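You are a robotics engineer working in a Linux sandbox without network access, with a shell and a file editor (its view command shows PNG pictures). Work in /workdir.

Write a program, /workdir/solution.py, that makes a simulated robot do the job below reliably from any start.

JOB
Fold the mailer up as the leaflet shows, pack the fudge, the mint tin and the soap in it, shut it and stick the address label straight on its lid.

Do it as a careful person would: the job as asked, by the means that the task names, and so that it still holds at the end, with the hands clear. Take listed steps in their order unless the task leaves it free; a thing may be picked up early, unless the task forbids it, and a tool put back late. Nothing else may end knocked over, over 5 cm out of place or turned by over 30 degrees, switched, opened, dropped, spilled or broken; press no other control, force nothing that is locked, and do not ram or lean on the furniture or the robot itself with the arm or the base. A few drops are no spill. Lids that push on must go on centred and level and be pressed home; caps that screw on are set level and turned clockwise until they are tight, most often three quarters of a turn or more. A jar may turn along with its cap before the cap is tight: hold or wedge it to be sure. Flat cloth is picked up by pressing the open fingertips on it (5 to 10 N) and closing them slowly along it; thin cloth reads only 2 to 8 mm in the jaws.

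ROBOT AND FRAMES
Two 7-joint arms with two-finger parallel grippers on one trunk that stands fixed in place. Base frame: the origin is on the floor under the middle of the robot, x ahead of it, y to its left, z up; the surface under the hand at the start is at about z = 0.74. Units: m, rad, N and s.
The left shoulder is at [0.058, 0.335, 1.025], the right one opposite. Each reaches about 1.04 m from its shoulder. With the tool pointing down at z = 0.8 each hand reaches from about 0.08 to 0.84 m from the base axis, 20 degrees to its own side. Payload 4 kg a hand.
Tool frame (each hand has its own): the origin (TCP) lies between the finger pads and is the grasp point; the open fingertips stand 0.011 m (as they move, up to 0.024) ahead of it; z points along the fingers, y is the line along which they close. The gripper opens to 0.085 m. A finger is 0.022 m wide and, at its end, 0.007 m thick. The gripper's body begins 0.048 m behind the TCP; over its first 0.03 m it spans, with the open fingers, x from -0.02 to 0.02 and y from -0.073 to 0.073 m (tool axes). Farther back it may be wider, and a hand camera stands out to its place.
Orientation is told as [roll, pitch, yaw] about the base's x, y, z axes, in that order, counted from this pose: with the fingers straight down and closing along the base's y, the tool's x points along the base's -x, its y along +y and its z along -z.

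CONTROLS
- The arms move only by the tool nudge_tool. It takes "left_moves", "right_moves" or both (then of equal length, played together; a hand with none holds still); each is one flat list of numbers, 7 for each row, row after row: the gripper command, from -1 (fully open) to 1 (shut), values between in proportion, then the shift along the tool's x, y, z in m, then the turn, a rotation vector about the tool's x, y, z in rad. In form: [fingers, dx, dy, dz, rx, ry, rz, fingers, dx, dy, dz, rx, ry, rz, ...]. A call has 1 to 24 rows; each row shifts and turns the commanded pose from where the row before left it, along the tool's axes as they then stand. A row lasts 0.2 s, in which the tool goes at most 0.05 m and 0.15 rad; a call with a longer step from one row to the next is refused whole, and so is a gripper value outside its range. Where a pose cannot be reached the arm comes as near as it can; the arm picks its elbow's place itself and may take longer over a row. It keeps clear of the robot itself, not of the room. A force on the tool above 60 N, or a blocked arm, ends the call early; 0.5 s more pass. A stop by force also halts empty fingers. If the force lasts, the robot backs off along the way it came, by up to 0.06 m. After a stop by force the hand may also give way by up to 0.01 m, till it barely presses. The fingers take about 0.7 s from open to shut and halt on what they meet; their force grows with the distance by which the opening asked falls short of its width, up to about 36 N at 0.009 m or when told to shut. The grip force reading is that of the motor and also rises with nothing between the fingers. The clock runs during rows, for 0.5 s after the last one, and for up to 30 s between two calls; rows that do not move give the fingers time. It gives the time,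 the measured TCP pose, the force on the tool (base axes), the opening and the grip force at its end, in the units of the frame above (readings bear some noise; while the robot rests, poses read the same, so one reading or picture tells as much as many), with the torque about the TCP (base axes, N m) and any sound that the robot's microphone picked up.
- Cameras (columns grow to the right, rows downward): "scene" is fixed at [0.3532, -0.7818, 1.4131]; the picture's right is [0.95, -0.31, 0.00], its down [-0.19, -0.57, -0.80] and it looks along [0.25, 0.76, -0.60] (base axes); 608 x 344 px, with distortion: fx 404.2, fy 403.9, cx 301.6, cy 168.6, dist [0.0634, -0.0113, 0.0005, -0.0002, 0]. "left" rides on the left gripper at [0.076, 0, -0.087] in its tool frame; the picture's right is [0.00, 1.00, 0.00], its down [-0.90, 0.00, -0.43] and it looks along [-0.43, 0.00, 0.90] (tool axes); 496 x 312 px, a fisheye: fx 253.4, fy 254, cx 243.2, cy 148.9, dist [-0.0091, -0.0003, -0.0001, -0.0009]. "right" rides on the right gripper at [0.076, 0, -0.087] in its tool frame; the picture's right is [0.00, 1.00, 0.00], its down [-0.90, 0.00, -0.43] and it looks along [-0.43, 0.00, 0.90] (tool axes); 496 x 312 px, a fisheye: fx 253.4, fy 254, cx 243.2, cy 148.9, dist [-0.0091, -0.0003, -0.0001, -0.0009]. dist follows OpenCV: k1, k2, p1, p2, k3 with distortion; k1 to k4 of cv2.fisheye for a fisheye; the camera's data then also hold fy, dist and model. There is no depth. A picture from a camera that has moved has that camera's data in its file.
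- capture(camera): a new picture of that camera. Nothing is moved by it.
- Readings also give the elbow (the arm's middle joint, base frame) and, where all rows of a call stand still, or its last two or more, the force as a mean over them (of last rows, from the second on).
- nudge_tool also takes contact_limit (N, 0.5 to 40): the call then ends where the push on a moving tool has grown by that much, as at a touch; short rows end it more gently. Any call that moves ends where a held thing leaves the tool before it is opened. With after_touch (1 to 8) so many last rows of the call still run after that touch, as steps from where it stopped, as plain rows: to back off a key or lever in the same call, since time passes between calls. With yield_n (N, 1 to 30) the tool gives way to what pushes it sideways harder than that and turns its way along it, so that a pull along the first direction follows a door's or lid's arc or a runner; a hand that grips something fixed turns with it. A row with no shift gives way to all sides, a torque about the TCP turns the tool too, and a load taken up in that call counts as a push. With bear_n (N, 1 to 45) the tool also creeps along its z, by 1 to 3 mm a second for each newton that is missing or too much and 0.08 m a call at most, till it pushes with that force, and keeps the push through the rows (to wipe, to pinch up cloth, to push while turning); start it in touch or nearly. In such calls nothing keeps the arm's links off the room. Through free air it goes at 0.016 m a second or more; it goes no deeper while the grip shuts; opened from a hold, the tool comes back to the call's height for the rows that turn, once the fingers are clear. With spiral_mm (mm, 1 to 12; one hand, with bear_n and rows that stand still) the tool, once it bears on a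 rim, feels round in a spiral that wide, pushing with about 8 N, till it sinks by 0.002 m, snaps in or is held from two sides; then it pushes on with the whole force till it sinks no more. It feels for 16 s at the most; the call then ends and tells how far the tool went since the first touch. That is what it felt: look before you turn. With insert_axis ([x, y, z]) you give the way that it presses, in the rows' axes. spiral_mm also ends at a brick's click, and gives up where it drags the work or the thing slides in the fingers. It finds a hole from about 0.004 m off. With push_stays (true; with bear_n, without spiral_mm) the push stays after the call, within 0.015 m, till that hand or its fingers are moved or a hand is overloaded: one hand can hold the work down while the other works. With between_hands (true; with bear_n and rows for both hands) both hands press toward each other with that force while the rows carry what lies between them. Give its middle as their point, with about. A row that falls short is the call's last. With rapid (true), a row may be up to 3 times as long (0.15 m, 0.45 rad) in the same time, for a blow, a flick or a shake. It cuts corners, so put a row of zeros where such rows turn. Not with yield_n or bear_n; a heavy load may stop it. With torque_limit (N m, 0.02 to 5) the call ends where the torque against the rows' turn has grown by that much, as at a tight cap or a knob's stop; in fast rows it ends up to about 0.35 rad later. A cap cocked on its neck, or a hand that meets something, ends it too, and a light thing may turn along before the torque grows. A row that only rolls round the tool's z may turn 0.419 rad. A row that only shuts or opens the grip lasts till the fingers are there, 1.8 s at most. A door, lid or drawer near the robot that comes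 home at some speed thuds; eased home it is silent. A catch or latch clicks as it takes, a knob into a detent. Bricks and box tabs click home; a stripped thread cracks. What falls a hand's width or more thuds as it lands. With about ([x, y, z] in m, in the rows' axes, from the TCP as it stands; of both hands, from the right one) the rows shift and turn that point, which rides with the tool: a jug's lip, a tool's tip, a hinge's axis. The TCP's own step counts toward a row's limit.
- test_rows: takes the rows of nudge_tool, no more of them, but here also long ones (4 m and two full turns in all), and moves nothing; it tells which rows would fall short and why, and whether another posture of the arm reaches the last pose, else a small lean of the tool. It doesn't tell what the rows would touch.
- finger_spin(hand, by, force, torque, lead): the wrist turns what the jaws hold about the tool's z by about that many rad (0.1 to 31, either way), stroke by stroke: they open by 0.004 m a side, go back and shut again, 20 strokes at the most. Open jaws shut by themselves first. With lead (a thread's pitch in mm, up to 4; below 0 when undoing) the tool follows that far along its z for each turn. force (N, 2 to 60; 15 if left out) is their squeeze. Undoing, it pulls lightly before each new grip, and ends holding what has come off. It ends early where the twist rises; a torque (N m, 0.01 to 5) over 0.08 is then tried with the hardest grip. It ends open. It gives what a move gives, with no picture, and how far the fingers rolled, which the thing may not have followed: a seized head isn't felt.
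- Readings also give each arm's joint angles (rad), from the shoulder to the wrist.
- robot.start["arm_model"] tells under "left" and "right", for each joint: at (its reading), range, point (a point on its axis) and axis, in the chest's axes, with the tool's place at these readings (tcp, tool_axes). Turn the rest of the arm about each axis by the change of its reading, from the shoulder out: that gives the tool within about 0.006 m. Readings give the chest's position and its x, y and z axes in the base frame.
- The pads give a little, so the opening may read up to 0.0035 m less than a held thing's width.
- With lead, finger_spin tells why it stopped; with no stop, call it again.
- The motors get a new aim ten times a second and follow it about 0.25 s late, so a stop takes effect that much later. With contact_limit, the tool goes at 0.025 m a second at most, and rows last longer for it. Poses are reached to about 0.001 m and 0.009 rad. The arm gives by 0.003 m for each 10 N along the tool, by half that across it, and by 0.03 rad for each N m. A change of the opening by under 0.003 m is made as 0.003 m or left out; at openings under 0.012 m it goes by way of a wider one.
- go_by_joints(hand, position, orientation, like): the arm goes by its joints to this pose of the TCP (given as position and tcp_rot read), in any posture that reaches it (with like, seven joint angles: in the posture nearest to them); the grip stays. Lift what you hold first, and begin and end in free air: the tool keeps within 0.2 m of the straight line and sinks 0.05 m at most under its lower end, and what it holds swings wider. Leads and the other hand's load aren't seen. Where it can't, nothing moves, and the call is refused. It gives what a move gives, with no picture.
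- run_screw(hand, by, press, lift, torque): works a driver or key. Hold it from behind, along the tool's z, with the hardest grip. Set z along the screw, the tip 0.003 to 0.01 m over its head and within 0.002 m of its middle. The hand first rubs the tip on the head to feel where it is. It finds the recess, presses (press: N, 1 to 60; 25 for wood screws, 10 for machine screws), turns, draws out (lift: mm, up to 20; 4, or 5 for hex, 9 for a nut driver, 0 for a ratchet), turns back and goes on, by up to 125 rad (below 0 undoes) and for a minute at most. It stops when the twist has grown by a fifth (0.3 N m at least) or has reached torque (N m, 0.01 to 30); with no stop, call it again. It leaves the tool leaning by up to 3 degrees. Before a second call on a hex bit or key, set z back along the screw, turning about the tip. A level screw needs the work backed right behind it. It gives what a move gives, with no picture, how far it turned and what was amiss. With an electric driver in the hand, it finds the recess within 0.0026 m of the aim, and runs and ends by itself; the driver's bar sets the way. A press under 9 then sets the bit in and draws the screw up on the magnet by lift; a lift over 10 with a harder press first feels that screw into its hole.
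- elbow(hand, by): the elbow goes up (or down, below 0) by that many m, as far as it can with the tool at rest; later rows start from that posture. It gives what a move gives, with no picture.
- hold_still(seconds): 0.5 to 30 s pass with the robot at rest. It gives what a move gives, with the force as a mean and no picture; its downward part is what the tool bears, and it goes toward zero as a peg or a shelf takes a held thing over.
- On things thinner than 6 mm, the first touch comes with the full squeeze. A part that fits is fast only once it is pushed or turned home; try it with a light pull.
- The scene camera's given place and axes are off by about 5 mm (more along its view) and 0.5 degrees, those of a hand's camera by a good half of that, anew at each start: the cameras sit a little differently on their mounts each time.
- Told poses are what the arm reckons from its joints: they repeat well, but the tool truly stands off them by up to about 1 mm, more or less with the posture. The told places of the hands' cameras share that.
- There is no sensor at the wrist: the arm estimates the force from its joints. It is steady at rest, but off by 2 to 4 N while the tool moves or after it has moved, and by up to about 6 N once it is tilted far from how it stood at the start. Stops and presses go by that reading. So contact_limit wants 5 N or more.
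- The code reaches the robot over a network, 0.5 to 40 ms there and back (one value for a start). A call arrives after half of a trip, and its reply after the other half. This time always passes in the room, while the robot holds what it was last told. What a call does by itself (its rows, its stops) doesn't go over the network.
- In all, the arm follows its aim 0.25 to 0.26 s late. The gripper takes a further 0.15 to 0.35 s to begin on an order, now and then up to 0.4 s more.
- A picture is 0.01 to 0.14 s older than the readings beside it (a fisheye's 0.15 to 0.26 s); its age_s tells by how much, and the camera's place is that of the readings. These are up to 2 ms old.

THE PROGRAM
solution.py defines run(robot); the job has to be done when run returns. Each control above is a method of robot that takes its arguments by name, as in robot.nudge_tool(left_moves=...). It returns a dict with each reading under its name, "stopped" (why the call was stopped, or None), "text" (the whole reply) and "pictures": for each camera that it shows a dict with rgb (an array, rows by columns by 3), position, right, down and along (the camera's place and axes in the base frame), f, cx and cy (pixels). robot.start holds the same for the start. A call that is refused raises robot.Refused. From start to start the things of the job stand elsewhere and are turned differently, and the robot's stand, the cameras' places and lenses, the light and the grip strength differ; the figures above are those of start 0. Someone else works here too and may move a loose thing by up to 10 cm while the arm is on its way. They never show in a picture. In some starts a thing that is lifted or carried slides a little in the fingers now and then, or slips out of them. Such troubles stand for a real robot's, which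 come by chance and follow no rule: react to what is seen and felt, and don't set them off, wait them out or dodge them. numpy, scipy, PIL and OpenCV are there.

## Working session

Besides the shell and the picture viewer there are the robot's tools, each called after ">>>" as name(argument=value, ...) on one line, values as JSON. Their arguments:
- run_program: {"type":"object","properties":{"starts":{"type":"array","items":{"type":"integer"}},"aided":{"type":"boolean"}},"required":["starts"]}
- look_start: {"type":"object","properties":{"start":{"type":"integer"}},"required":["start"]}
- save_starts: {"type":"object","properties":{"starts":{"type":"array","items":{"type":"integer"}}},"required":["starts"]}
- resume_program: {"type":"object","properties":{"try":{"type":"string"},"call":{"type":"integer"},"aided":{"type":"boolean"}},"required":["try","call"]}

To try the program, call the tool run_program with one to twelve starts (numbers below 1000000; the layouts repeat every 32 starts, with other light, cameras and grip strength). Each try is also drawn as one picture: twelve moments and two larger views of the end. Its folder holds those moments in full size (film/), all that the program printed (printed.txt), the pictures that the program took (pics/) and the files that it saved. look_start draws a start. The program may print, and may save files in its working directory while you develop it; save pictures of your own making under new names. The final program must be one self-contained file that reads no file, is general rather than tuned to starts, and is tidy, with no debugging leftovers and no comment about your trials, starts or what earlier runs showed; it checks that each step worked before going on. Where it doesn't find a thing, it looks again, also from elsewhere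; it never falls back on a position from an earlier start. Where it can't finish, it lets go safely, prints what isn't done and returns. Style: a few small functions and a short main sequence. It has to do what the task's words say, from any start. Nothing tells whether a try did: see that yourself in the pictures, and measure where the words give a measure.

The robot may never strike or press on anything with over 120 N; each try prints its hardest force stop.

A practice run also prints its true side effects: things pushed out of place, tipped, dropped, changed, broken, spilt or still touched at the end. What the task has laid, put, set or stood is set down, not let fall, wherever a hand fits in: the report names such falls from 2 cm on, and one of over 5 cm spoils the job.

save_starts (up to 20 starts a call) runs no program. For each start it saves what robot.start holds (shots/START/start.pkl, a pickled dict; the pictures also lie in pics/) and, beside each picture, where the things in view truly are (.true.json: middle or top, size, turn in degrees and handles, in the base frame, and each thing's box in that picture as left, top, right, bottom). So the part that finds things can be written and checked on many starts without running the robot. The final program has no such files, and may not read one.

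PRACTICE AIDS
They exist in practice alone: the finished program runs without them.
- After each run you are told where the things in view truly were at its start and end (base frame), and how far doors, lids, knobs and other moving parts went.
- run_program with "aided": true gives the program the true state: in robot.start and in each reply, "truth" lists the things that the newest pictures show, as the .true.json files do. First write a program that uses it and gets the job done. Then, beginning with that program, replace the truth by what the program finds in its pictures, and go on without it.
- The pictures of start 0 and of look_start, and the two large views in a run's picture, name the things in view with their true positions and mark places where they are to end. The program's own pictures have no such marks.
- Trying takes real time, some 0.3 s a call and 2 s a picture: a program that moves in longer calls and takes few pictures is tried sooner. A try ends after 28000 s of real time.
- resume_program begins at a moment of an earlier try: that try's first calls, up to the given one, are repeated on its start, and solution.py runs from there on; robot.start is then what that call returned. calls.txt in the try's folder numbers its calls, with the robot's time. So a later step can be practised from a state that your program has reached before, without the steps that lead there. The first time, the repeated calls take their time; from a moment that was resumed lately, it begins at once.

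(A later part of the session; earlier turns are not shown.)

```bash
cd /workdir && ./lg2 | grep -v goods
```

```text
#### runs/055_start27
   calibrate 0.986 [ 1.9 -1.5 -1.7 -0.7 -2.1 -1.2 -0.1  0.4 -0.5 -0.2  0.3 -0.2]
   plan [ 304.   736.   452.5 -235.2  139.8]
== planned call 20 t41
== room call 65 t102
  look 69 t106 (470,99,-88.0) q0.99 err -0.6,-1.6,0.0
  look 77 t116 (456,134,-89.6) q0.94 err -1.1,-0.3,0.4
== slid call 77 t116
   best [0.88]
   best [0.88, 0.88, 0.88]
  look 94 t151 (460,138,-90.8) q0.88 err -0.2,-1.2,0.2 F=80
== raise_front() call 94 t151
   best [0.87]
   best [0.87, 0.87, 0.87]
  look 109 t179 (460,138,-90.9) q0.87 err -1.2,-1.3,0.1 F=80 Lbe=44/43
== lift_ear() call 109 t179
  look 123 t218 (453,144,-95.2) q0.97 err -1.0,-0.5,-0.2 F=80 B=81 Lbe=5/5
== raise_back() call 123 t218
  look 131 t230 (512,140,-94.1) q0.95 err 1.0,-0.3,-0.1 F=126 B=77
  look 139 t239 (514,139,-92.9) q0.96 err -1.4,-1.0,0.1 F=81 B=77
   >> 146 fold_ears:688 left hand out of reach, approached as far as the arm can: row 5 (row 5: joint 6, 7 at its end (1 is at the shoulder); short by 0.013 m and 0.017 rad)
EXC run:896 run:828 fold_tray:815 until:796 <genexpr>:796 fold_ears:688 go:375 move:367 Failed('a pose is out of reach')
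== end call 146 t267
real 286.4
#### runs/055_start29
   calibrate 0.9482 [ 0.5  3.3  3.4 -0.6  4.   0.6 -0.   0.   0.1 -0.   0.1  0.3]
   plan [ 360.   736.   574.3 -183.6  191.4]
== planned call 20 t41
== room call 86 t121
  look 90 t125 (522,125,-160.3) q1.00 err 1.3,-0.4,-0.3
  look 98 t136 (534,215,-162.1) q0.94 err 0.7,-0.7,-0.1
  look 106 t148 (526,210,-130.0) q0.97 err 0.8,-0.6,0.0
  look 114 t158 (516,203,-108.2) q0.99 err 0.7,0.4,-0.2
  look 122 t168 (511,197,-99.0) q0.96 err 1.1,-0.1,-0.0
  look 130 t177 (507,194,-94.4) q0.94 err 0.7,0.1,-0.4
  look 138 t185 (504,193,-92.5) q0.93 err 0.7,-0.8,-0.5
== slid call 138 t185
  look 155 t220 (506,197,-92.8) q0.93 err 0.8,-0.5,0.2 F=-1
  look 172 t257 (508,201,-93.0) q0.93 err 1.3,0.2,0.0 F=-1
  look 189 t293 (511,205,-93.1) q0.93 err 0.9,-0.8,-0.1 F=-1
EXC run:896 run:828 fold_tray:812 until:797 Failed('raise front did not work')
== end call 189 t293
real 329.4
#### runs/055_start6
   calibrate 0.9099 [ 3.6  2.1 -6.  -1.4  1.8 -1.2 -0.1  0.3  0.2 -0.1 -0.1  0.1]
   plan [ 408.   640.   626.  -368.3   30. ]
== planned call 19 t24
== room call 64 t78
  look 68 t83 (630,-32,73.7) q0.99 err -0.4,0.5,-0.3
  look 76 t94 (605,10,73.8) q1.00 err -0.5,0.6,-0.2
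  look 84 t105 (603,-33,40.7) q0.95 err -0.5,0.9,-0.3
  look 92 t118 (586,-39,12.2) q0.98 err -0.6,0.7,0.2
  look 100 t133 (559,-29,-15.9) q0.98 err 0.7,0.3,0.1
  look 108 t146 (536,-5,-53.2) q0.94 err 0.1,-0.0,-0.2
  look 116 t158 (518,15,-75.9) q0.98 err -0.2,0.9,0.1
  look 124 t168 (510,25,-83.2) q0.96 err -0.7,0.6,-0.2
  look 132 t177 (507,28,-86.1) q0.95 err -1.0,1.0,-0.1
  look 140 t186 (505,28,-87.1) q0.94 err -0.7,0.7,-0.1
== slid call 140 t186
  look 157 t221 (507,31,-87.1) q0.95 err -1.8,0.0,-0.1 F=3
   best [0.89]
   best [0.89, 0.89, 0.89]
  look 174 t256 (512,35,-88.0) q0.89 err 0.2,1.4,-0.0 F=80
== raise_front() call 174 t256
   best [0.89]
   best [0.89, 0.89, 0.89]
  look 189 t287 (512,35,-88.1) q0.89 err -0.3,1.9,-0.1 F=80 Lbe=42/42
== lift_ear() call 189 t287
  look 203 t327 (510,36,-88.2) q0.95 err 0.0,1.2,-0.2 F=79 B=80 Lbe=0/0
== raise_back() call 203 t327
   >> 215 fold_ears:694 stopped in row 3 (right hand): the held thing left the tool; the commanded pose is now the measured one
  look 220 t379 (510,36,-88.3) q0.97 err -0.1,1.0,-0.3 F=70 B=68 Lfe=110/90 Lbe=125/89
== fold_ears(-1,) call 220 t379
   >> 232 fold_ears:694 stopped in row 3 (left hand): the held thing left the tool; the commanded pose is now the measured one
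  look 237 t429 (510,36,-88.3) q0.98 err 0.2,1.1,-0.3 F=70 B=69 Rfe=105/91 Rbe=92/90
== fold_ears(1,) call 237 t429
  look 247 t445 (511,36,-87.9) q0.98 err 0.4,0.7,0.1 F=70 B=83 Lfe=95/90 Lbe=125/89 Rfe=100/91 Rbe=94
== pull_upright(1,) call 247 t445
  look 257 t460 (509,36,-89.0) q0.92 err 0.3,1.0,0.0 F=95 B=81 Lfe=80/89 Lbe=125/89 Rfe=1/91 Rbe=98
== pull_upright(-1,) call 257 t460
  look 264 t473 (511,35,-88.3) q0.99 err 0.5,0.6,0.7 F=126/91 B=92/92
  look 277 t500 (511,34,-88.6) q0.96 err 1.1,-1.2,0.4 Li=97
== bend_inner(-1,) call 277 t500
  look 285 t513 (511,34,-88.6) q0.94 err 1.3,-0.6,0.4 Lo=18 Li=86
== lift_outer(-1,) call 285 t513
   >> 302 roll_in:785 heard: click, click
   best [0.43]
  look 309 t547 (515,35,-88.9) q0.91 err 4.1,-0.4,0.1 Lo=120
== roll_in(-1,) call 309 t547
  look 315 t555 (512,36,-89.4) q0.95 err 1.2,1.3,-0.4 F=111 B=91 Lo=131/90
== side call 315 t555
   best [0.34]
   best [0.84, 0.84]
  look 321 t563 (512,38,-90.3) q0.84 err 1.3,1.8,-0.3 F=125/90 B=91/91
   best [0.25]
   best [0.74, 0.75]
  look 334 t591 (513,39,-90.0) q0.75 err 1.9,2.2,-1.0 Ri=97
== bend_inner(1,) call 334 t591
   best [0.19]
   best [0.77, 0.77]
  look 342 t605 (513,39,-90.2) q0.77 err 1.9,3.1,-1.2 Ro=18 Ri=86
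== lift_outer(1,) call 342 t605
   >> 357 roll_in:785 heard: click, click
   best [0.46]
   best [0.68, 0.68]
   best [0.37]
   best [0.65, 0.66]
  look 369 t643 (513,39,-90.2) q0.77 err 1.9,3.1,-1.2 Ro=90
EXC run:896 run:828 fold_tray:819 fold_side:805 until:796 <genexpr>:796 roll_in:790 look2:876 look:416 Failed('the mailer is not seen')
== end call 369 t643
real 947.3
```

```bash
cd /workdir && ls && cat mk2 && cat src/1_geo.py src/2_see.py
```

```text
base.py
clear.py
col.py
dev.py
e1.py
e10.py
e2.py
e3.py
e4.py
e5.py
e6.py
e7.py
e8.py
e9.py
e_label1_full.py
e_label2.py
e_pack.py
hook.py
lg
lg2
log.txt
map32.py
mk
mk2
mock.py
model.py
mv0.py
off.py
outline.py
pics
runs
sh2.py
sheet.py
shots
shots.pkl
solution.py
src
st1.py
start0
t1.py
t2.py
t3.py
v
view.py
x1.py
x2.py
#!/usr/bin/env python3
"""mk2 [final] [resume=TRY:CALL] [extra.py ...]"""
import sys,glob
s=''.join(open(f).read() for f in sorted(glob.glob('/workdir/src/[0-9]_*.py')))
if 'final' in sys.argv: s=''.join(l for l in s.splitlines(True) if not l.rstrip().endswith('# DEV')).rstrip()+'\n'
else:
    R=None
    for a in sys.argv[1:]:
        if a.startswith('resume='): t,c=a[7:].split(':'); R=open(f'/workdir/runs/{t}/state{c}.pkl','rb').read()
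        else: s+=open(a).read()
    s+=f'\nRESUME = {R!r}\n'+open('/workdir/hook.py').read()
open('/workdir/solution.py','w').write(s); compile(s,'solution.py','exec'); print(s.count('\n'),'lines')
"""Fold a mailer, pack three goods in it, shut it and label it.

Poses are 4 x 4 matrices, lengths are in m and angles in degrees. The mailer's frame lies on the
table under the middle of its base: X to its right, Y to its back, z up. A hand and the side of the
mailer that it works on are both told by a sign: LEFT or RIGHT.
"""
import functools
import re

import cv2
import numpy as np
from numpy.linalg import inv, norm
from scipy.ndimage import map_coordinates
from scipy.spatial.transform import Rotation

LEFT, RIGHT, FRONT, BACK = -1, 1, -1, 1
HANDS = {LEFT: 'left', RIGHT: 'right'}
TABLE = 0.74
CARD = 0.0025
GOODS = {'mint tin': (0.080, 0.048), 'soap': (0.074, 0.046), 'fudge': (0.110, 0.054)}
GOODS_HEIGHT = 0.016
LABEL, FEEDER_HEIGHT = (0.076, 0.100), 0.0758
HUES = {'table': (195, 235), 'mailer': (39, 66), 'mint tin': (105, 180), 'soap': (245, 315), 'fudge': (-20, 17)}


class Failed(Exception):
    """A step of the job could not be done."""


# ---------------------------------------------------------------- geometry

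def sin(a):
    return np.sin(np.radians(a))


def cos(a):
    return np.cos(np.radians(a))


def frame(rotation=np.eye(3), place=(0, 0, 0)):
    pose = np.eye(4)
    pose[:3, :3], pose[:3, 3] = rotation, place
    return pose


def shift(x=0, y=0, z=0):
    return frame(place=(x, y, z))


def turn(axis, a):
    return frame(cv2.Rodrigues(np.radians(a) * np.eye(3)['xyz'.index(axis)])[0])


def fold(a):
    return turn('y', -a)


def point(pose, x=0, y=0, z=0):
    return (pose @ [x, y, z, 1])[:3]


def on_table(x, y, yaw=-90, **_):
    """A frame on the table. At -90 degrees its Y points away from the robot."""
    return shift(x, y, TABLE) @ turn('z', yaw)


def twist(a, b):
    return Rotation.from_matrix(a[:3, :3].T @ b[:3, :3]).as_rotvec()


def blend(a, b, t):
    return frame(a[:3, :3] @ cv2.Rodrigues(t * twist(a, b))[0], point(a) + t * (point(b) - point(a)))


def wrap(a, low=-180, period=360):
    return (a - low) % period + low


# ---------------------------------------------------------------- the things' shapes

def wall_hinge(end):
    return shift(0, end * 0.059, CARD / 2) @ turn('z', end * 90)


def side_hinge(side):
    return shift(side * 0.0983, 0, CARD / 2) @ turn('z', 90 - side * 90)


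def ear_hinge(side, end, wall):
    return wall_hinge(end) @ fold(wall) @ shift(0, -side * end * 0.095) @ turn('z', -side * end * 90)


def plates(name, state):
    """A thing as plates (frame, outline in mm, thickness); state holds the mailer's crease angles."""
    def strip(length, half, start=0):
        return (start, -half), (length, -half), (length, half), (start, half)

    def crease(*key):
        return fold(state.get(key, 0))

    if name != 'mailer':
        size, z, thick = (LABEL, FEEDER_HEIGHT, 0) if name == 'label' else (GOODS[name], GOODS_HEIGHT / 2, GOODS_HEIGHT)
        return [(shift(z=z + state.get('z', 0)), strip(500 * size[0], 500 * size[1], -500 * size[0]), thick)]
    ear = (0, 2), (49, 2.5), (53, 6), (53, 50.5), (29, 64.5), (0, 66)
    wing = (0, 2.5), (9, 4.5), (22, 10.5), (35, 20.5), (46, 33), (59, 52), (59, 87), (0, 108)
    flap = (0, -81.5), (42, -81.5), (56, -75.5), (62, -61.5), (62, 61.5), (56, 75.5), (42, 81.5), (0, 81.5)
    lid = wall_hinge(BACK) @ crease('wall', BACK) @ shift(0.069) @ crease('lid')
    parts = [(shift(z=CARD / 2), strip(98.3, 59, -98.3)), (lid, strip(114.7, 87)),
             (lid @ shift(0.1147) @ crease('flap'), flap)]
    for s in (-1, 1):
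        outer = side_hinge(s) @ crease('outer', s)
        top = outer @ shift(0.069) @ crease('top', s)
        parts += [(wall_hinge(s) @ crease('wall', s), strip(68.5 + s / 2, 95)), (outer, strip(69, 59)),
                  (top, strip(6.9, 55.5)), (top @ shift(0.0069) @ crease('inner', s), strip(65.3, 53)),
                  (lid @ shift(0, -s * 0.087) @ turn('z', -s * 90) @ crease('wing', s), [(x, s * y) for x, y in wing])]
        parts += [(ear_hinge(s, end, state.get(('wall', end), 0)) @ crease('ear', s, end),
                   [(x, s * end * y) for x, y in ear]) for end in (FRONT, BACK)]
    return [(pose, outline, CARD) for pose, outline in parts]


@functools.lru_cache(None)
def rim(outline, thick):
    """Points along a plate's edge, on both faces."""
    corners = np.array(outline) / 1000
    edge = np.vstack([np.linspace(a, b, int(norm(b - a) / 0.004) + 1, endpoint=False)
                      for a, b in zip(corners, np.roll(corners, -1, 0))])
    return np.array([(x, y, z, 1) for z in (-thick / 2, thick / 2) for x, y in edge])


def rims(name, state):
    """The edge points of all of a thing's plates in the base frame, and where each plate's points end."""
    place = on_table(state['x'], state['y'], state['yaw'])
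    each = [rim(tuple(outline), thick) @ (place @ pose)[:3].T for pose, outline, thick in plates(name, state)]
    return np.vstack(each), np.cumsum([len(points) for points in each])[:-1]


# ---------------------------------------------------------------- seeing

ZOOM = 2


def distance_to(mask):
    return cv2.distanceTransform(np.uint8(~mask), cv2.DIST_L2, 5)


def blobs(mask):
    """The mask's connected patches, largest first."""
    _, labels, stats, _ = cv2.connectedComponentsWithStats(np.uint8(mask), connectivity=4)
    return [labels == i + 1 for i in np.argsort(-stats[1:, cv2.CC_STAT_AREA])[:6]]


class View:
    """A hand camera's picture. mounts holds how far each camera sits off its told place."""

    def __init__(self, hand, picture, mounts):
        self.hand, self.picture, self.mounts = hand, picture, mounts
        self.told = frame(np.array([picture[k] for k in ('right', 'down', 'along')]).T, picture['position'])
        rgb = cv2.resize(cv2.GaussianBlur(np.float32(picture['rgb']) / 255, (0, 0), 0.6), None, fx=ZOOM, fy=ZOOM)
        self.hue, self.sat, self.light = cv2.split(cv2.cvtColor(rgb, cv2.COLOR_RGB2HSV))
        blue = self.tinted('table') & (self.sat > 0.12) & (self.light > 0.25)
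        self.light /= np.median(self.light[blue]) if blue.any() else 0.6

    def tinted(self, name):
        return wrap(self.hue, HUES[name][0]) < HUES[name][1]

    def mask(self, name):
        if name == 'label':
            return (self.sat < 0.25) & (self.light > 1.15) & ~self.mask('table')
        if name == 'mailer':
            yellow = self.tinted(name) & (self.light > 0.3) & (self.sat > 0.4)
            return yellow & (self.sat > 0.72 * np.percentile(self.sat[yellow], 75)) if yellow.any() else yellow
        return self.tinted(name) & (self.light > 0.3) & (self.sat > (0.35 if name == 'fudge' else 0.14))

    def sides(self, name):
        """+1 where the picture shows the thing, -1 where it shows something behind it, 0 where it can't tell."""
        clear = (self.light > 0.35) & (self.sat > 0.14) if name != 'label' else True
        return np.where(self.mask(name), 1, -np.int8(clear))

    def pixels(self, points, trial=()):
        mounts = {**self.mounts, **dict(trial)}
        off = np.array([mounts.get((kind, self.hand, i), 0.0) for kind in ('offset', 'tilt') for i in range(3)])
        camera = self.told @ frame(cv2.Rodrigues(np.radians(off[3:]))[0], off[:3])
        x, y, z = ((points - point(camera)) @ camera[:3, :3]).T
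        p, r = self.picture, np.hypot(x, y) + 1e-9
        angle = np.minimum(np.arctan2(r, z), 1.4)
        scale = angle * np.polyval([*p['dist'][::-1], 1], angle ** 2) / r
        return (np.stack([p['f'] * x * scale + p['cx'], p['fy'] * y * scale + p['cy']], 1) + 0.5) * ZOOM - 0.5

    def sample(self, image, points, trial=(), order=0):
        return map_coordinates(image, self.pixels(points, trial).T[::-1], order=order)

    def draw(self, points, ends, trial=()):
        image = np.zeros(self.hue.shape, np.uint8)
        for plate in np.split(np.int32(np.round(self.pixels(points, trial) * 16)), ends):
            cv2.fillConvexPoly(image, cv2.convexHull(plate), 1, shift=4)
        return image


def coverage(views, name):
    """A function that tells how well the thing, in a given state, covers its colour and nothing else."""
    sides = [np.float32(view.sides(name)) for view in views]

    def score(state):
        shape = rims(name, state)
        return sum(cv2.sumElems(cv2.copyTo(side, view.draw(*shape)))[0] for view, side in zip(views, sides))
    return score


def fit(views, name, state, spread):
    """Lay the thing's outline on its outline in the views. spread tells how unsure each free value is.

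    The new state's agreement is the share of the visible outline that matches."""
    keys, scale = list(spread), np.array(list(spread.values()))
    start, x = np.array([state.get(key, 0) for key in keys]), np.zeros(len(keys) + len(views))
    sides = [view.sides(name) for view in views]
    near = [(distance_to(side > 0), distance_to(side < 0)) for side in sides]
    fields = [cv2.GaussianBlur(a - b, (0, 0), 1) / ZOOM for a, b in near]
    visible = [np.minimum(a, b) < 2 * ZOOM for a, b in near]

    def trial(x):
        return {**state, **dict(zip(keys, start + x[:len(keys)] * scale))}

    def misses(x, chosen):
        points = rims(name, trial(x))[0]
        return np.concatenate([view.sample(field, points[on], trial(x), 1) + 0.3 * swell
                               for view, field, on, swell in zip(views, fields, chosen, x[len(keys):])])

    for slack in (8, 5, 3, 2, 1.5, 1, 0.7, 0.7, 0.7):
        points, ends = rims(name, trial(x))
        inner = [cv2.erode(cv2.dilate(view.draw(points, ends, trial(x)), np.ones((7, 7))), np.ones((9, 9)))
                 for view in views]
        chosen = [view.sample(seen & (core == 0), points, trial(x)) for view, seen, core in zip(views, visible, inner)]
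        miss = misses(x, chosen)
        if len(miss) < 20:
            return {**state, 'agreement': 0}
        slope = np.array([(misses(x + 0.02 * unit, chosen) - miss) / 0.02 for unit in np.eye(len(x))])
        weighted = slope * 0.2 / (1 + (miss / slack) ** 2) ** 2
        x -= np.linalg.solve(weighted @ slope.T + np.eye(len(x)), weighted @ miss + x)
    return {**trial(x), 'agreement': np.mean(abs(miss) < 3)}


GRID = np.mgrid[0.2:1.2:0.004, -0.8:0.9:0.004].transpose(1, 2, 0)
PLACE = {'x': 0.02, 'y': 0.02, 'yaw': 5}


def from_above(views, name, z=0):
    """Which cells of GRID, at this height over the table, show the thing's colour in any of the views."""
    cells = np.c_[GRID.reshape(-1, 2), np.full(GRID.size // 2, TABLE + z)]
    return np.any([view.sample(view.mask(name), cells) for view in views], 0).reshape(GRID.shape[:2])


def table_top(views):
    """The cells of GRID where the table is seen."""
    blue = from_above(views, 'table')
    return blue & blobs(cv2.medianBlur(np.uint8(blue | from_above(views, 'mailer')), 9))[0]


def track(views, name, state, creases=()):
    """The state near this one, with new angles for these creases, that fits the views best."""
    score, span = coverage(views, name), {'x': 0.03, 'y': 0.03, 'yaw': 10}
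    for key in [*span, *creases] * 2:
        now = state.get(key, 0)
        values = now + span[key] * np.linspace(-1, 1, 15) if key in span else range(0, 126, 5)
        state = max(({**state, key: v} for v in sorted(values, key=lambda v: abs(v - now))), key=score)
    return fit(views, name, state, {**PLACE, **dict.fromkeys(creases, 8)})


def best(states, least=0.82):
    """The state that agrees best with its views, or None if none agrees well enough."""
    log('   best', [round(float(s['agreement']), 2) for s in states if s]) if not any(s and s['agreement'] > 0.9 for s in states) else 0  # DEV
    return max((s for s in states if s and s['agreement'] > least), key=lambda s: s['agreement'], default=None)


def find(views, name, state=()):
    """Find a thing anywhere on the table. None if it isn't seen."""
    table, found = GRID[table_top(views)], []
    z, most = {'mailer': (0, 1e5), 'label': (FEEDER_HEIGHT, 700)}.get(name, (GOODS_HEIGHT, 800))
    for blob in blobs(cv2.medianBlur(np.uint8(from_above(views, name, z)), 5))[:1 if name == 'mailer' else 6]:
        middle = GRID[blob].mean(0)
        if 60 < blob.sum() < most and np.all((table.min(0) < middle) & (middle < table.max(0))):
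            places = {yaw: point(on_table(*middle, yaw), 0, -0.05 * (name == 'mailer')) for yaw in range(-180, 180, 6)}
            guess = max((dict(state, x=p[0], y=p[1], yaw=yaw) for yaw, p in places.items()), key=coverage(views, name))
            found.append(track(views, name, guess))
    return best(found)
```

```bash
cd /workdir && cat src/3_arms.py src/4_lay.py
```

```text
# ---------------------------------------------------------------- moving

OPEN, SHUT = 0.085, 0.0
DOWN = turn('y', 180)
POSTURE = [-0.3, 0.4, -0.7, 1.3, 0.3, 1.6, 2.6]


def tip_ahead(opening):
    """How far the fingertips stand ahead of the TCP."""
    return np.sqrt(0.0575 ** 2 - (opening / 2 - 0.0057) ** 2) - 0.033


def tip(x=0, y=0, z=0, spin=0, lean_x=0, lean_y=0, opening=SHUT):
    """The tool's pose with the fingertips at x, y, z and the wrist leaning toward X and Y.

    With no spin the fingers close along X and the camera is on the -Y side."""
    return (shift(x, y, z) @ turn('x', -lean_y) @ turn('y', lean_x) @ turn('z', spin + 90) @ DOWN
            @ shift(z=-tip_ahead(opening)))


def back(pose, by):
    return pose @ shift(z=-by)


def up(pose, by):
    return shift(z=by) @ pose


def overview(hand, x=0.3):
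    return on_table(0.4, 0.03) @ tip(hand * x, 0, 0.46, lean_y=-5)


class Bot:
    """The robot, with what it was last told and what it knows of the mailer."""

    def __init__(self, robot):
        self.robot, self.reading, self.heard = robot, robot.start, ''
        self.aim = {hand: self.pose(hand) for hand in HANDS}
        self.opening = dict.fromkeys(HANDS, OPEN)
        self.mounts, self.mailer = {}, {}

    @property
    def box(self):
        return on_table(self.mailer['x'], self.mailer['y'], self.mailer['yaw'])

    def read(self, hand, what):
        return self.reading[f'{HANDS[hand]}_{what}']

    def pose(self, hand):
        return frame(Rotation.from_euler('xyz', self.read(hand, 'tcp_rot')).as_matrix(), self.read(hand, 'position')) @ DOWN

    def rows(self, hand, way, step):
        """Cut a way of poses and openings into (opening, pose) rows of at most step m."""
        rows, opening, last = [], self.opening[hand], self.aim[hand]
        for goal in way:
            opening, goal = (goal, last) if np.isscalar(goal) else (opening, goal)
            n = int(np.ceil(max(1, norm(point(goal) - point(last)) / step, norm(twist(last, goal)) / min(0.14, 8 * step))))
            rows += [(opening, blend(last, goal, (i + 1) / n)) for i in range(n)]
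            last = goal
        return rows

    def move(self, ways, step=0.04):
        """Move the hands together, each along its way. A row that falls a little short doesn't end the move."""
        todo = {hand: self.rows(hand, way, step) for hand, way in ways.items()}
        while any(todo.values()):
            count, moves = min(24, max(map(len, todo.values()))), {}
            for hand, rows in todo.items():
                moves[HANDS[hand] + '_moves'] = numbers = []
                for i in range(count):
                    self.opening[hand], goal = rows[i] if i < len(rows) else (self.opening[hand], self.aim[hand])
                    row = np.round([*point(inv(self.aim[hand]) @ goal), *twist(self.aim[hand], goal)], 4)
                    numbers += [float(1 - 2 * self.opening[hand] / OPEN), *row.tolist()]
                    self.aim[hand] = self.aim[hand] @ frame(cv2.Rodrigues(row[3:])[0], row[:3])
            self.reading = self.robot.nudge_tool(**moves)
            text, stopped = self.reading['text'], self.reading['stopped']
            self.heard += ' '.join(re.findall(r'heard:.*', text))
            if stopped or 'out of reach' in text:
                self.aim.update({hand: self.pose(hand) for hand in todo})
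                row = re.search(r'in row (\d+)', text)
                if not (row and 'left the tool' in (stopped or '')):
                    raise Failed(stopped or 'a pose is out of reach')
                for hand, rows in todo.items():
                    rest = rows[int(row[1]) - 1:] or rows[-1:]
                    todo[hand] = rest and [(rest[0][0], p) for _, p in self.rows(hand, [rest[0][1]], step)] + rest[1:]
            else:
                todo = {hand: rows[count:] for hand, rows in todo.items()}

    def go(self, hand, *way, step=0.04):
        self.move({hand: way}, step)

    def wait(self, seconds):
        self.reading = self.robot.hold_still(seconds=seconds)

    def views(self, *hands):
        """Pictures from hands that rest in free air, where their aims can be put right, too."""
        self.wait(0.5)
        self.aim.update({hand: blend(self.aim[hand], self.pose(hand), 0.4) for hand in hands or HANDS})
        return [View(hand, self.robot.capture(camera=HANDS[hand])['pictures'][HANDS[hand]], self.mounts)
                for hand in hands or HANDS]

    def home(self, hand):
        """Go high over the table, with the elbow out and the wrist's whole turn ahead."""
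        if np.abs(np.subtract(self.read(hand, 'joint angles'), POSTURE))[[0, 2, 6]].max() < 1.4:
            return self.go(hand, overview(hand))
        angles = Rotation.from_matrix((overview(hand) @ DOWN)[:3, :3]).as_euler('xyz')
        self.reading = self.robot.go_by_joints(hand=HANDS[hand], position=point(overview(hand)).tolist(),
                                               orientation=angles.tolist(), like=POSTURE)
        self.wait(0.5)
        self.aim[hand] = self.pose(hand)

    def perch(self, hand):
        """Where a hand waits beside the mailer, with its camera on it."""
        return on_table(self.mailer['x'], self.mailer['y']) @ tip(hand * 0.25, -0.02, 0.25, 0, hand * 28)

    def park(self, *hands):
        self.move({hand: [self.perch(hand)] for hand in hands or HANDS})

    def look(self, *creases, hands=tuple(HANDS)):
        """Measure where the mailer is, and the angles of these creases."""
        for height in (0, 0.08):
            self.move({hand: [up(self.perch(hand), height)] for hand in hands})
            views = self.views(*hands)
            state = track(views, 'mailer', self.mailer, creases)
            if state['agreement'] < 0.92:
                again = [track(views, 'mailer', s, creases) for s in (state, find(views, 'mailer', self.mailer)) if s]
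                state = best([state, *again], 0.7)
            if state:
                self.mailer = state
                return views
        raise Failed('the mailer is not seen')


# ---------------------------------------------------------------- laying the work out

SHOULDER = np.array([0.058, 0.335, 1.025])
MIDDLE, RADIUS = shift(y=0.05), 0.275


def locate(bot, name, hand):
    """Look for a thing from above, then from other places."""
    for y in (0.3, 0.42, 0.16):
        bot.go(hand, overview(hand, y))
        found = find(bot.views(hand), name)
        if found:
            return found
    raise Failed(f'the {name} is not seen')


def calibrate(bot):
    """See the flat blank from several sides, to learn its place and how the cameras sit on the hands."""
    mounts = {(kind, hand, i): spread for kind, spread in (('offset', 0.003), ('tilt', 0.4))
              for hand in HANDS for i in range(3)}
    for _ in range(3):
        bot.move({hand: [OPEN, overview(hand)] for hand in HANDS})
        views = bot.views()
        bot.mailer = find(views, 'mailer') or locate(bot, 'mailer', LEFT)
        middle = on_table(*point(bot.box @ MIDDLE)[:2])
        tour = {h: [middle @ tip(h * 0.2, -0.06, 0.2, 0, h * 20), middle @ tip(h * 0.2, 0, 0.24, -h * 90, h * 35),
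                    middle @ tip(h * 0.14, 0, 0.22, -h * 180, h * 10, -20)] for h in HANDS}
        for stop in range(3):
            bot.move({hand: [tour[hand][stop]] for hand in HANDS})
            views += bot.views()
        bot.move({hand: [tour[hand][1], overview(hand)] for hand in HANDS})
        state = fit(views, 'mailer', bot.mailer, {**PLACE, **mounts})
        log('   calibrate', state['agreement'], np.array([state[k] * (1000 if k[0] == 'offset' else 1) for k in mounts]))  # DEV
        if state['agreement'] > 0.85:
            bot.mounts.update({key: state.pop(key) for key in mounts})
            bot.mailer = state
            return views
    raise Failed('the blank could not be measured')


def plan(bot, views):
    """Choose where the mailer is worked on: clear of the table's edge, the leaflet and the feeder."""
    label = find(views[1:2], 'label') or locate(bot, 'label', RIGHT)
    label['yaw'] = wrap(label['yaw'], -180, 180)
    feeder = max(point(on_table(**label), x, y)[1] for x in (-0.06, 0.06) for y in (-0.026, 0.092))
    y = max(0.03, feeder + 0.375)
    top = table_top(views)
    bot.edge, bot.end = np.percentile(GRID[top, 0], 0.5), np.percentile(GRID[top, 1], 99.5)
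    behind = (GRID[..., 0] > bot.edge + 0.3) & (abs(GRID[..., 1] - y) < 0.2) & ~top & ~from_above(views, 'mailer')
    leaflet = GRID[blobs(cv2.morphologyEx(np.uint8(behind), cv2.MORPH_OPEN, np.ones((4, 4))))[0]]
    room = np.min(leaflet[:, 0] - np.sqrt(RADIUS ** 2 - (leaflet[:, 1] - y) ** 2)) - 0.055
    x = max(0.52, bot.edge + 0.07)
    bot.flat_place, bot.place = on_table(min(max(0.5, bot.edge + 0.07), room), y), on_table(x, y)
    log('   plan', np.array([bot.edge, bot.end, room, feeder, y]) * 1000)  # DEV


def leeway(bot, spots):
    """How far spots on the table lie from where the blank and the left hand will pass."""
    way = np.linspace(point(bot.box @ MIDDLE), point(bot.flat_place @ MIDDLE), 10)[:, None, :2]
    return np.minimum(norm(spots - way, axis=2).min(0) - RADIUS, norm(spots - point(bot.place, -0.28)[:2], axis=1) - 0.06)


def grip(name, state, lean):
    """The left hand's pose and spin for a grip across one of the goods, leaning along it. None if too far."""
    for spin in sorted(wrap(state['yaw'] + half, -5) for half in (0, 180)):
        pose = on_table(state['x'], state['y'], spin - 90) @ tip(z=0.0055, lean_y=lean, opening=GOODS[name][1])
        if spin < 250 and 0.27 < norm(point(pose, z=-0.3095) - SHOULDER) < 0.715:
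            return pose, spin
    return None


def far_grip(name, state):
    """Like grip, with the wrist leaning toward the shoulder as far as the reach needs."""
    spin, place = wrap(state['yaw'], 10, 180), point(on_table(**state), z=0.007)
    out = (place - SHOULDER) * [1, 1, 0]
    tilt = cv2.Rodrigues(np.cross(out, [0, 0, 1]) / norm(out) * np.clip((norm(out) - 0.69) / 0.33, 0, 0.5))[0]
    return frame(tilt, place) @ tip(spin=spin - 90, opening=GOODS[name][1]), spin


def swing(bot, hand, goal, spin):
    """The way to a pose with this spin that turns the wrist the way it can go."""
    now = bot.aim[hand]
    was = -hand * wrap(-hand * np.degrees(np.arctan2(-now[1, 0] - now[0, 1], now[1, 1] - now[0, 0])), -70)
    unspun = frame((turn('z', was - spin) @ goal)[:3, :3], point(goal))
    steps = [(blend(now, unspun, t), t * (spin - was)) for t in (1 / 3, 2 / 3, 1)]
    return [frame((turn('z', a) @ pose)[:3, :3], point(pose)) for pose, a in steps]


def pick(bot, name, choose):
    """Take one of the goods with the left hand and lift it a little. Returns its frame in the hand's."""
    for _ in range(4):
        state = locate(bot, name, LEFT)
        for height in (0.12, 0.035):
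            choice = state and choose(name, state)
            if choice:
                bot.go(LEFT, GOODS[name][1] + 0.022, *swing(bot, LEFT, up(choice[0], height), choice[1]))
                state = best([track(bot.views(LEFT), name, state)], 0.7)
        choice = state and choose(name, state)
        if choice:
            bot.go(LEFT, *swing(bot, LEFT, up(choice[0], 0.025), choice[1]))
            bot.go(LEFT, choice[0], step=0.01)
            bot.go(LEFT, GOODS[name][1] - 0.002)
            bot.go(LEFT, up(choice[0], 0.019), step=0.01)
            return state
        bot.go(LEFT, *swing(bot, LEFT, overview(LEFT), 0))
    raise Failed(f'the {name} could not be taken')


def put_aside(bot, name, others):
    """Move one of the goods to the nearest spot that is out of the way and within reach."""
    size, spots = norm(GOODS[name]) / 2, GRID[::3, ::3].reshape(-1, 2)
    reach = norm(spots - SHOULDER[:2], axis=1)
    slack = np.min([leeway(bot, spots) - 0.01, spots[:, 0] - bot.edge, bot.end - spots[:, 1], reach - 0.3, 0.72 - reach]
                   + [norm(spots - [s['x'], s['y']], axis=1) - norm(GOODS[n]) / 2 - 0.02 for n, s in others.items()], 0)
    state = pick(bot, name, far_grip)
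    free = spots[(slack > size) & (spots[:, 1] > point(bot.place)[1])]
    if not len(free):
        raise Failed(f'there is no room for the {name}')
    by = min(free - [state['x'], state['y']], key=norm)
    there = shift(*by) @ bot.aim[LEFT]
    bot.go(LEFT, there, step=0.025)
    bot.go(LEFT, up(there, -0.019), step=0.008)
    bot.go(LEFT, GOODS[name][1] + 0.02)
    bot.go(LEFT, up(there, 0.08))
    bot.go(LEFT, *swing(bot, LEFT, overview(LEFT), 0))


def make_room(bot):
    for _ in range(8):
        bot.go(LEFT, overview(LEFT))
        views = bot.views(LEFT)
        goods = {name: find(views, name) or locate(bot, name, LEFT) for name in GOODS}
        log('   goods', goods)  # DEV
        near = [name for name in GOODS if leeway(bot, rims(name, goods[name])[0][:, :2]).min() < 0]
        if not near:
            return
        name = max(near, key=lambda name: goods[name]['y'])
        put_aside(bot, name, {other: state for other, state in goods.items() if other != name})
    raise Failed('the goods are in the way')


def slide(bot, goal, *creases):
    """Slide and turn the mailer to a place, under a fingertip of each hand."""
    for _ in range(14):
        now, to = bot.box @ MIDDLE, goal @ MIDDLE
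        angle = np.degrees(twist(now, to)[2])
        if norm(point(bot.box) - point(goal)) < 0.012 and abs(angle) < 3:
            return
        angle = 0 if norm(point(now) - point(to)) > 0.04 and abs(angle) > 10 else np.clip(angle, -70, 70)
        to = frame((now @ turn('z', angle))[:3, :3], point(to))
        across = on_table(*point(bot.box, 0, 0.005)[:2], -90 - angle / 2)
        tips = {h: on_table(*point(across, h * 0.12)[:2]) @ tip(0, 0, 2 * CARD, 0, h * 15, -12) for h in HANDS}
        bot.move({hand: [SHUT, back(tips[hand], 0.12), back(tips[hand], 0.01)] for hand in HANDS})
        bot.move({hand: [up(tips[hand], -0.003)] for hand in HANDS}, step=0.005)
        count = int(2 + abs(angle) / 8)
        bot.move({hand: [shift(*point(blend(now, to, t) @ inv(now) @ across, hand * 0.12) - point(across, hand * 0.12))
                         @ bot.aim[hand] for t in np.linspace(0, 1.08, count)[1:]] for hand in HANDS}, step=0.025)
        bot.move({hand: [back(bot.aim[hand], 0.12)] for hand in HANDS})
        bot.look(*creases)
    raise Failed('the mailer does not slide into place')
```

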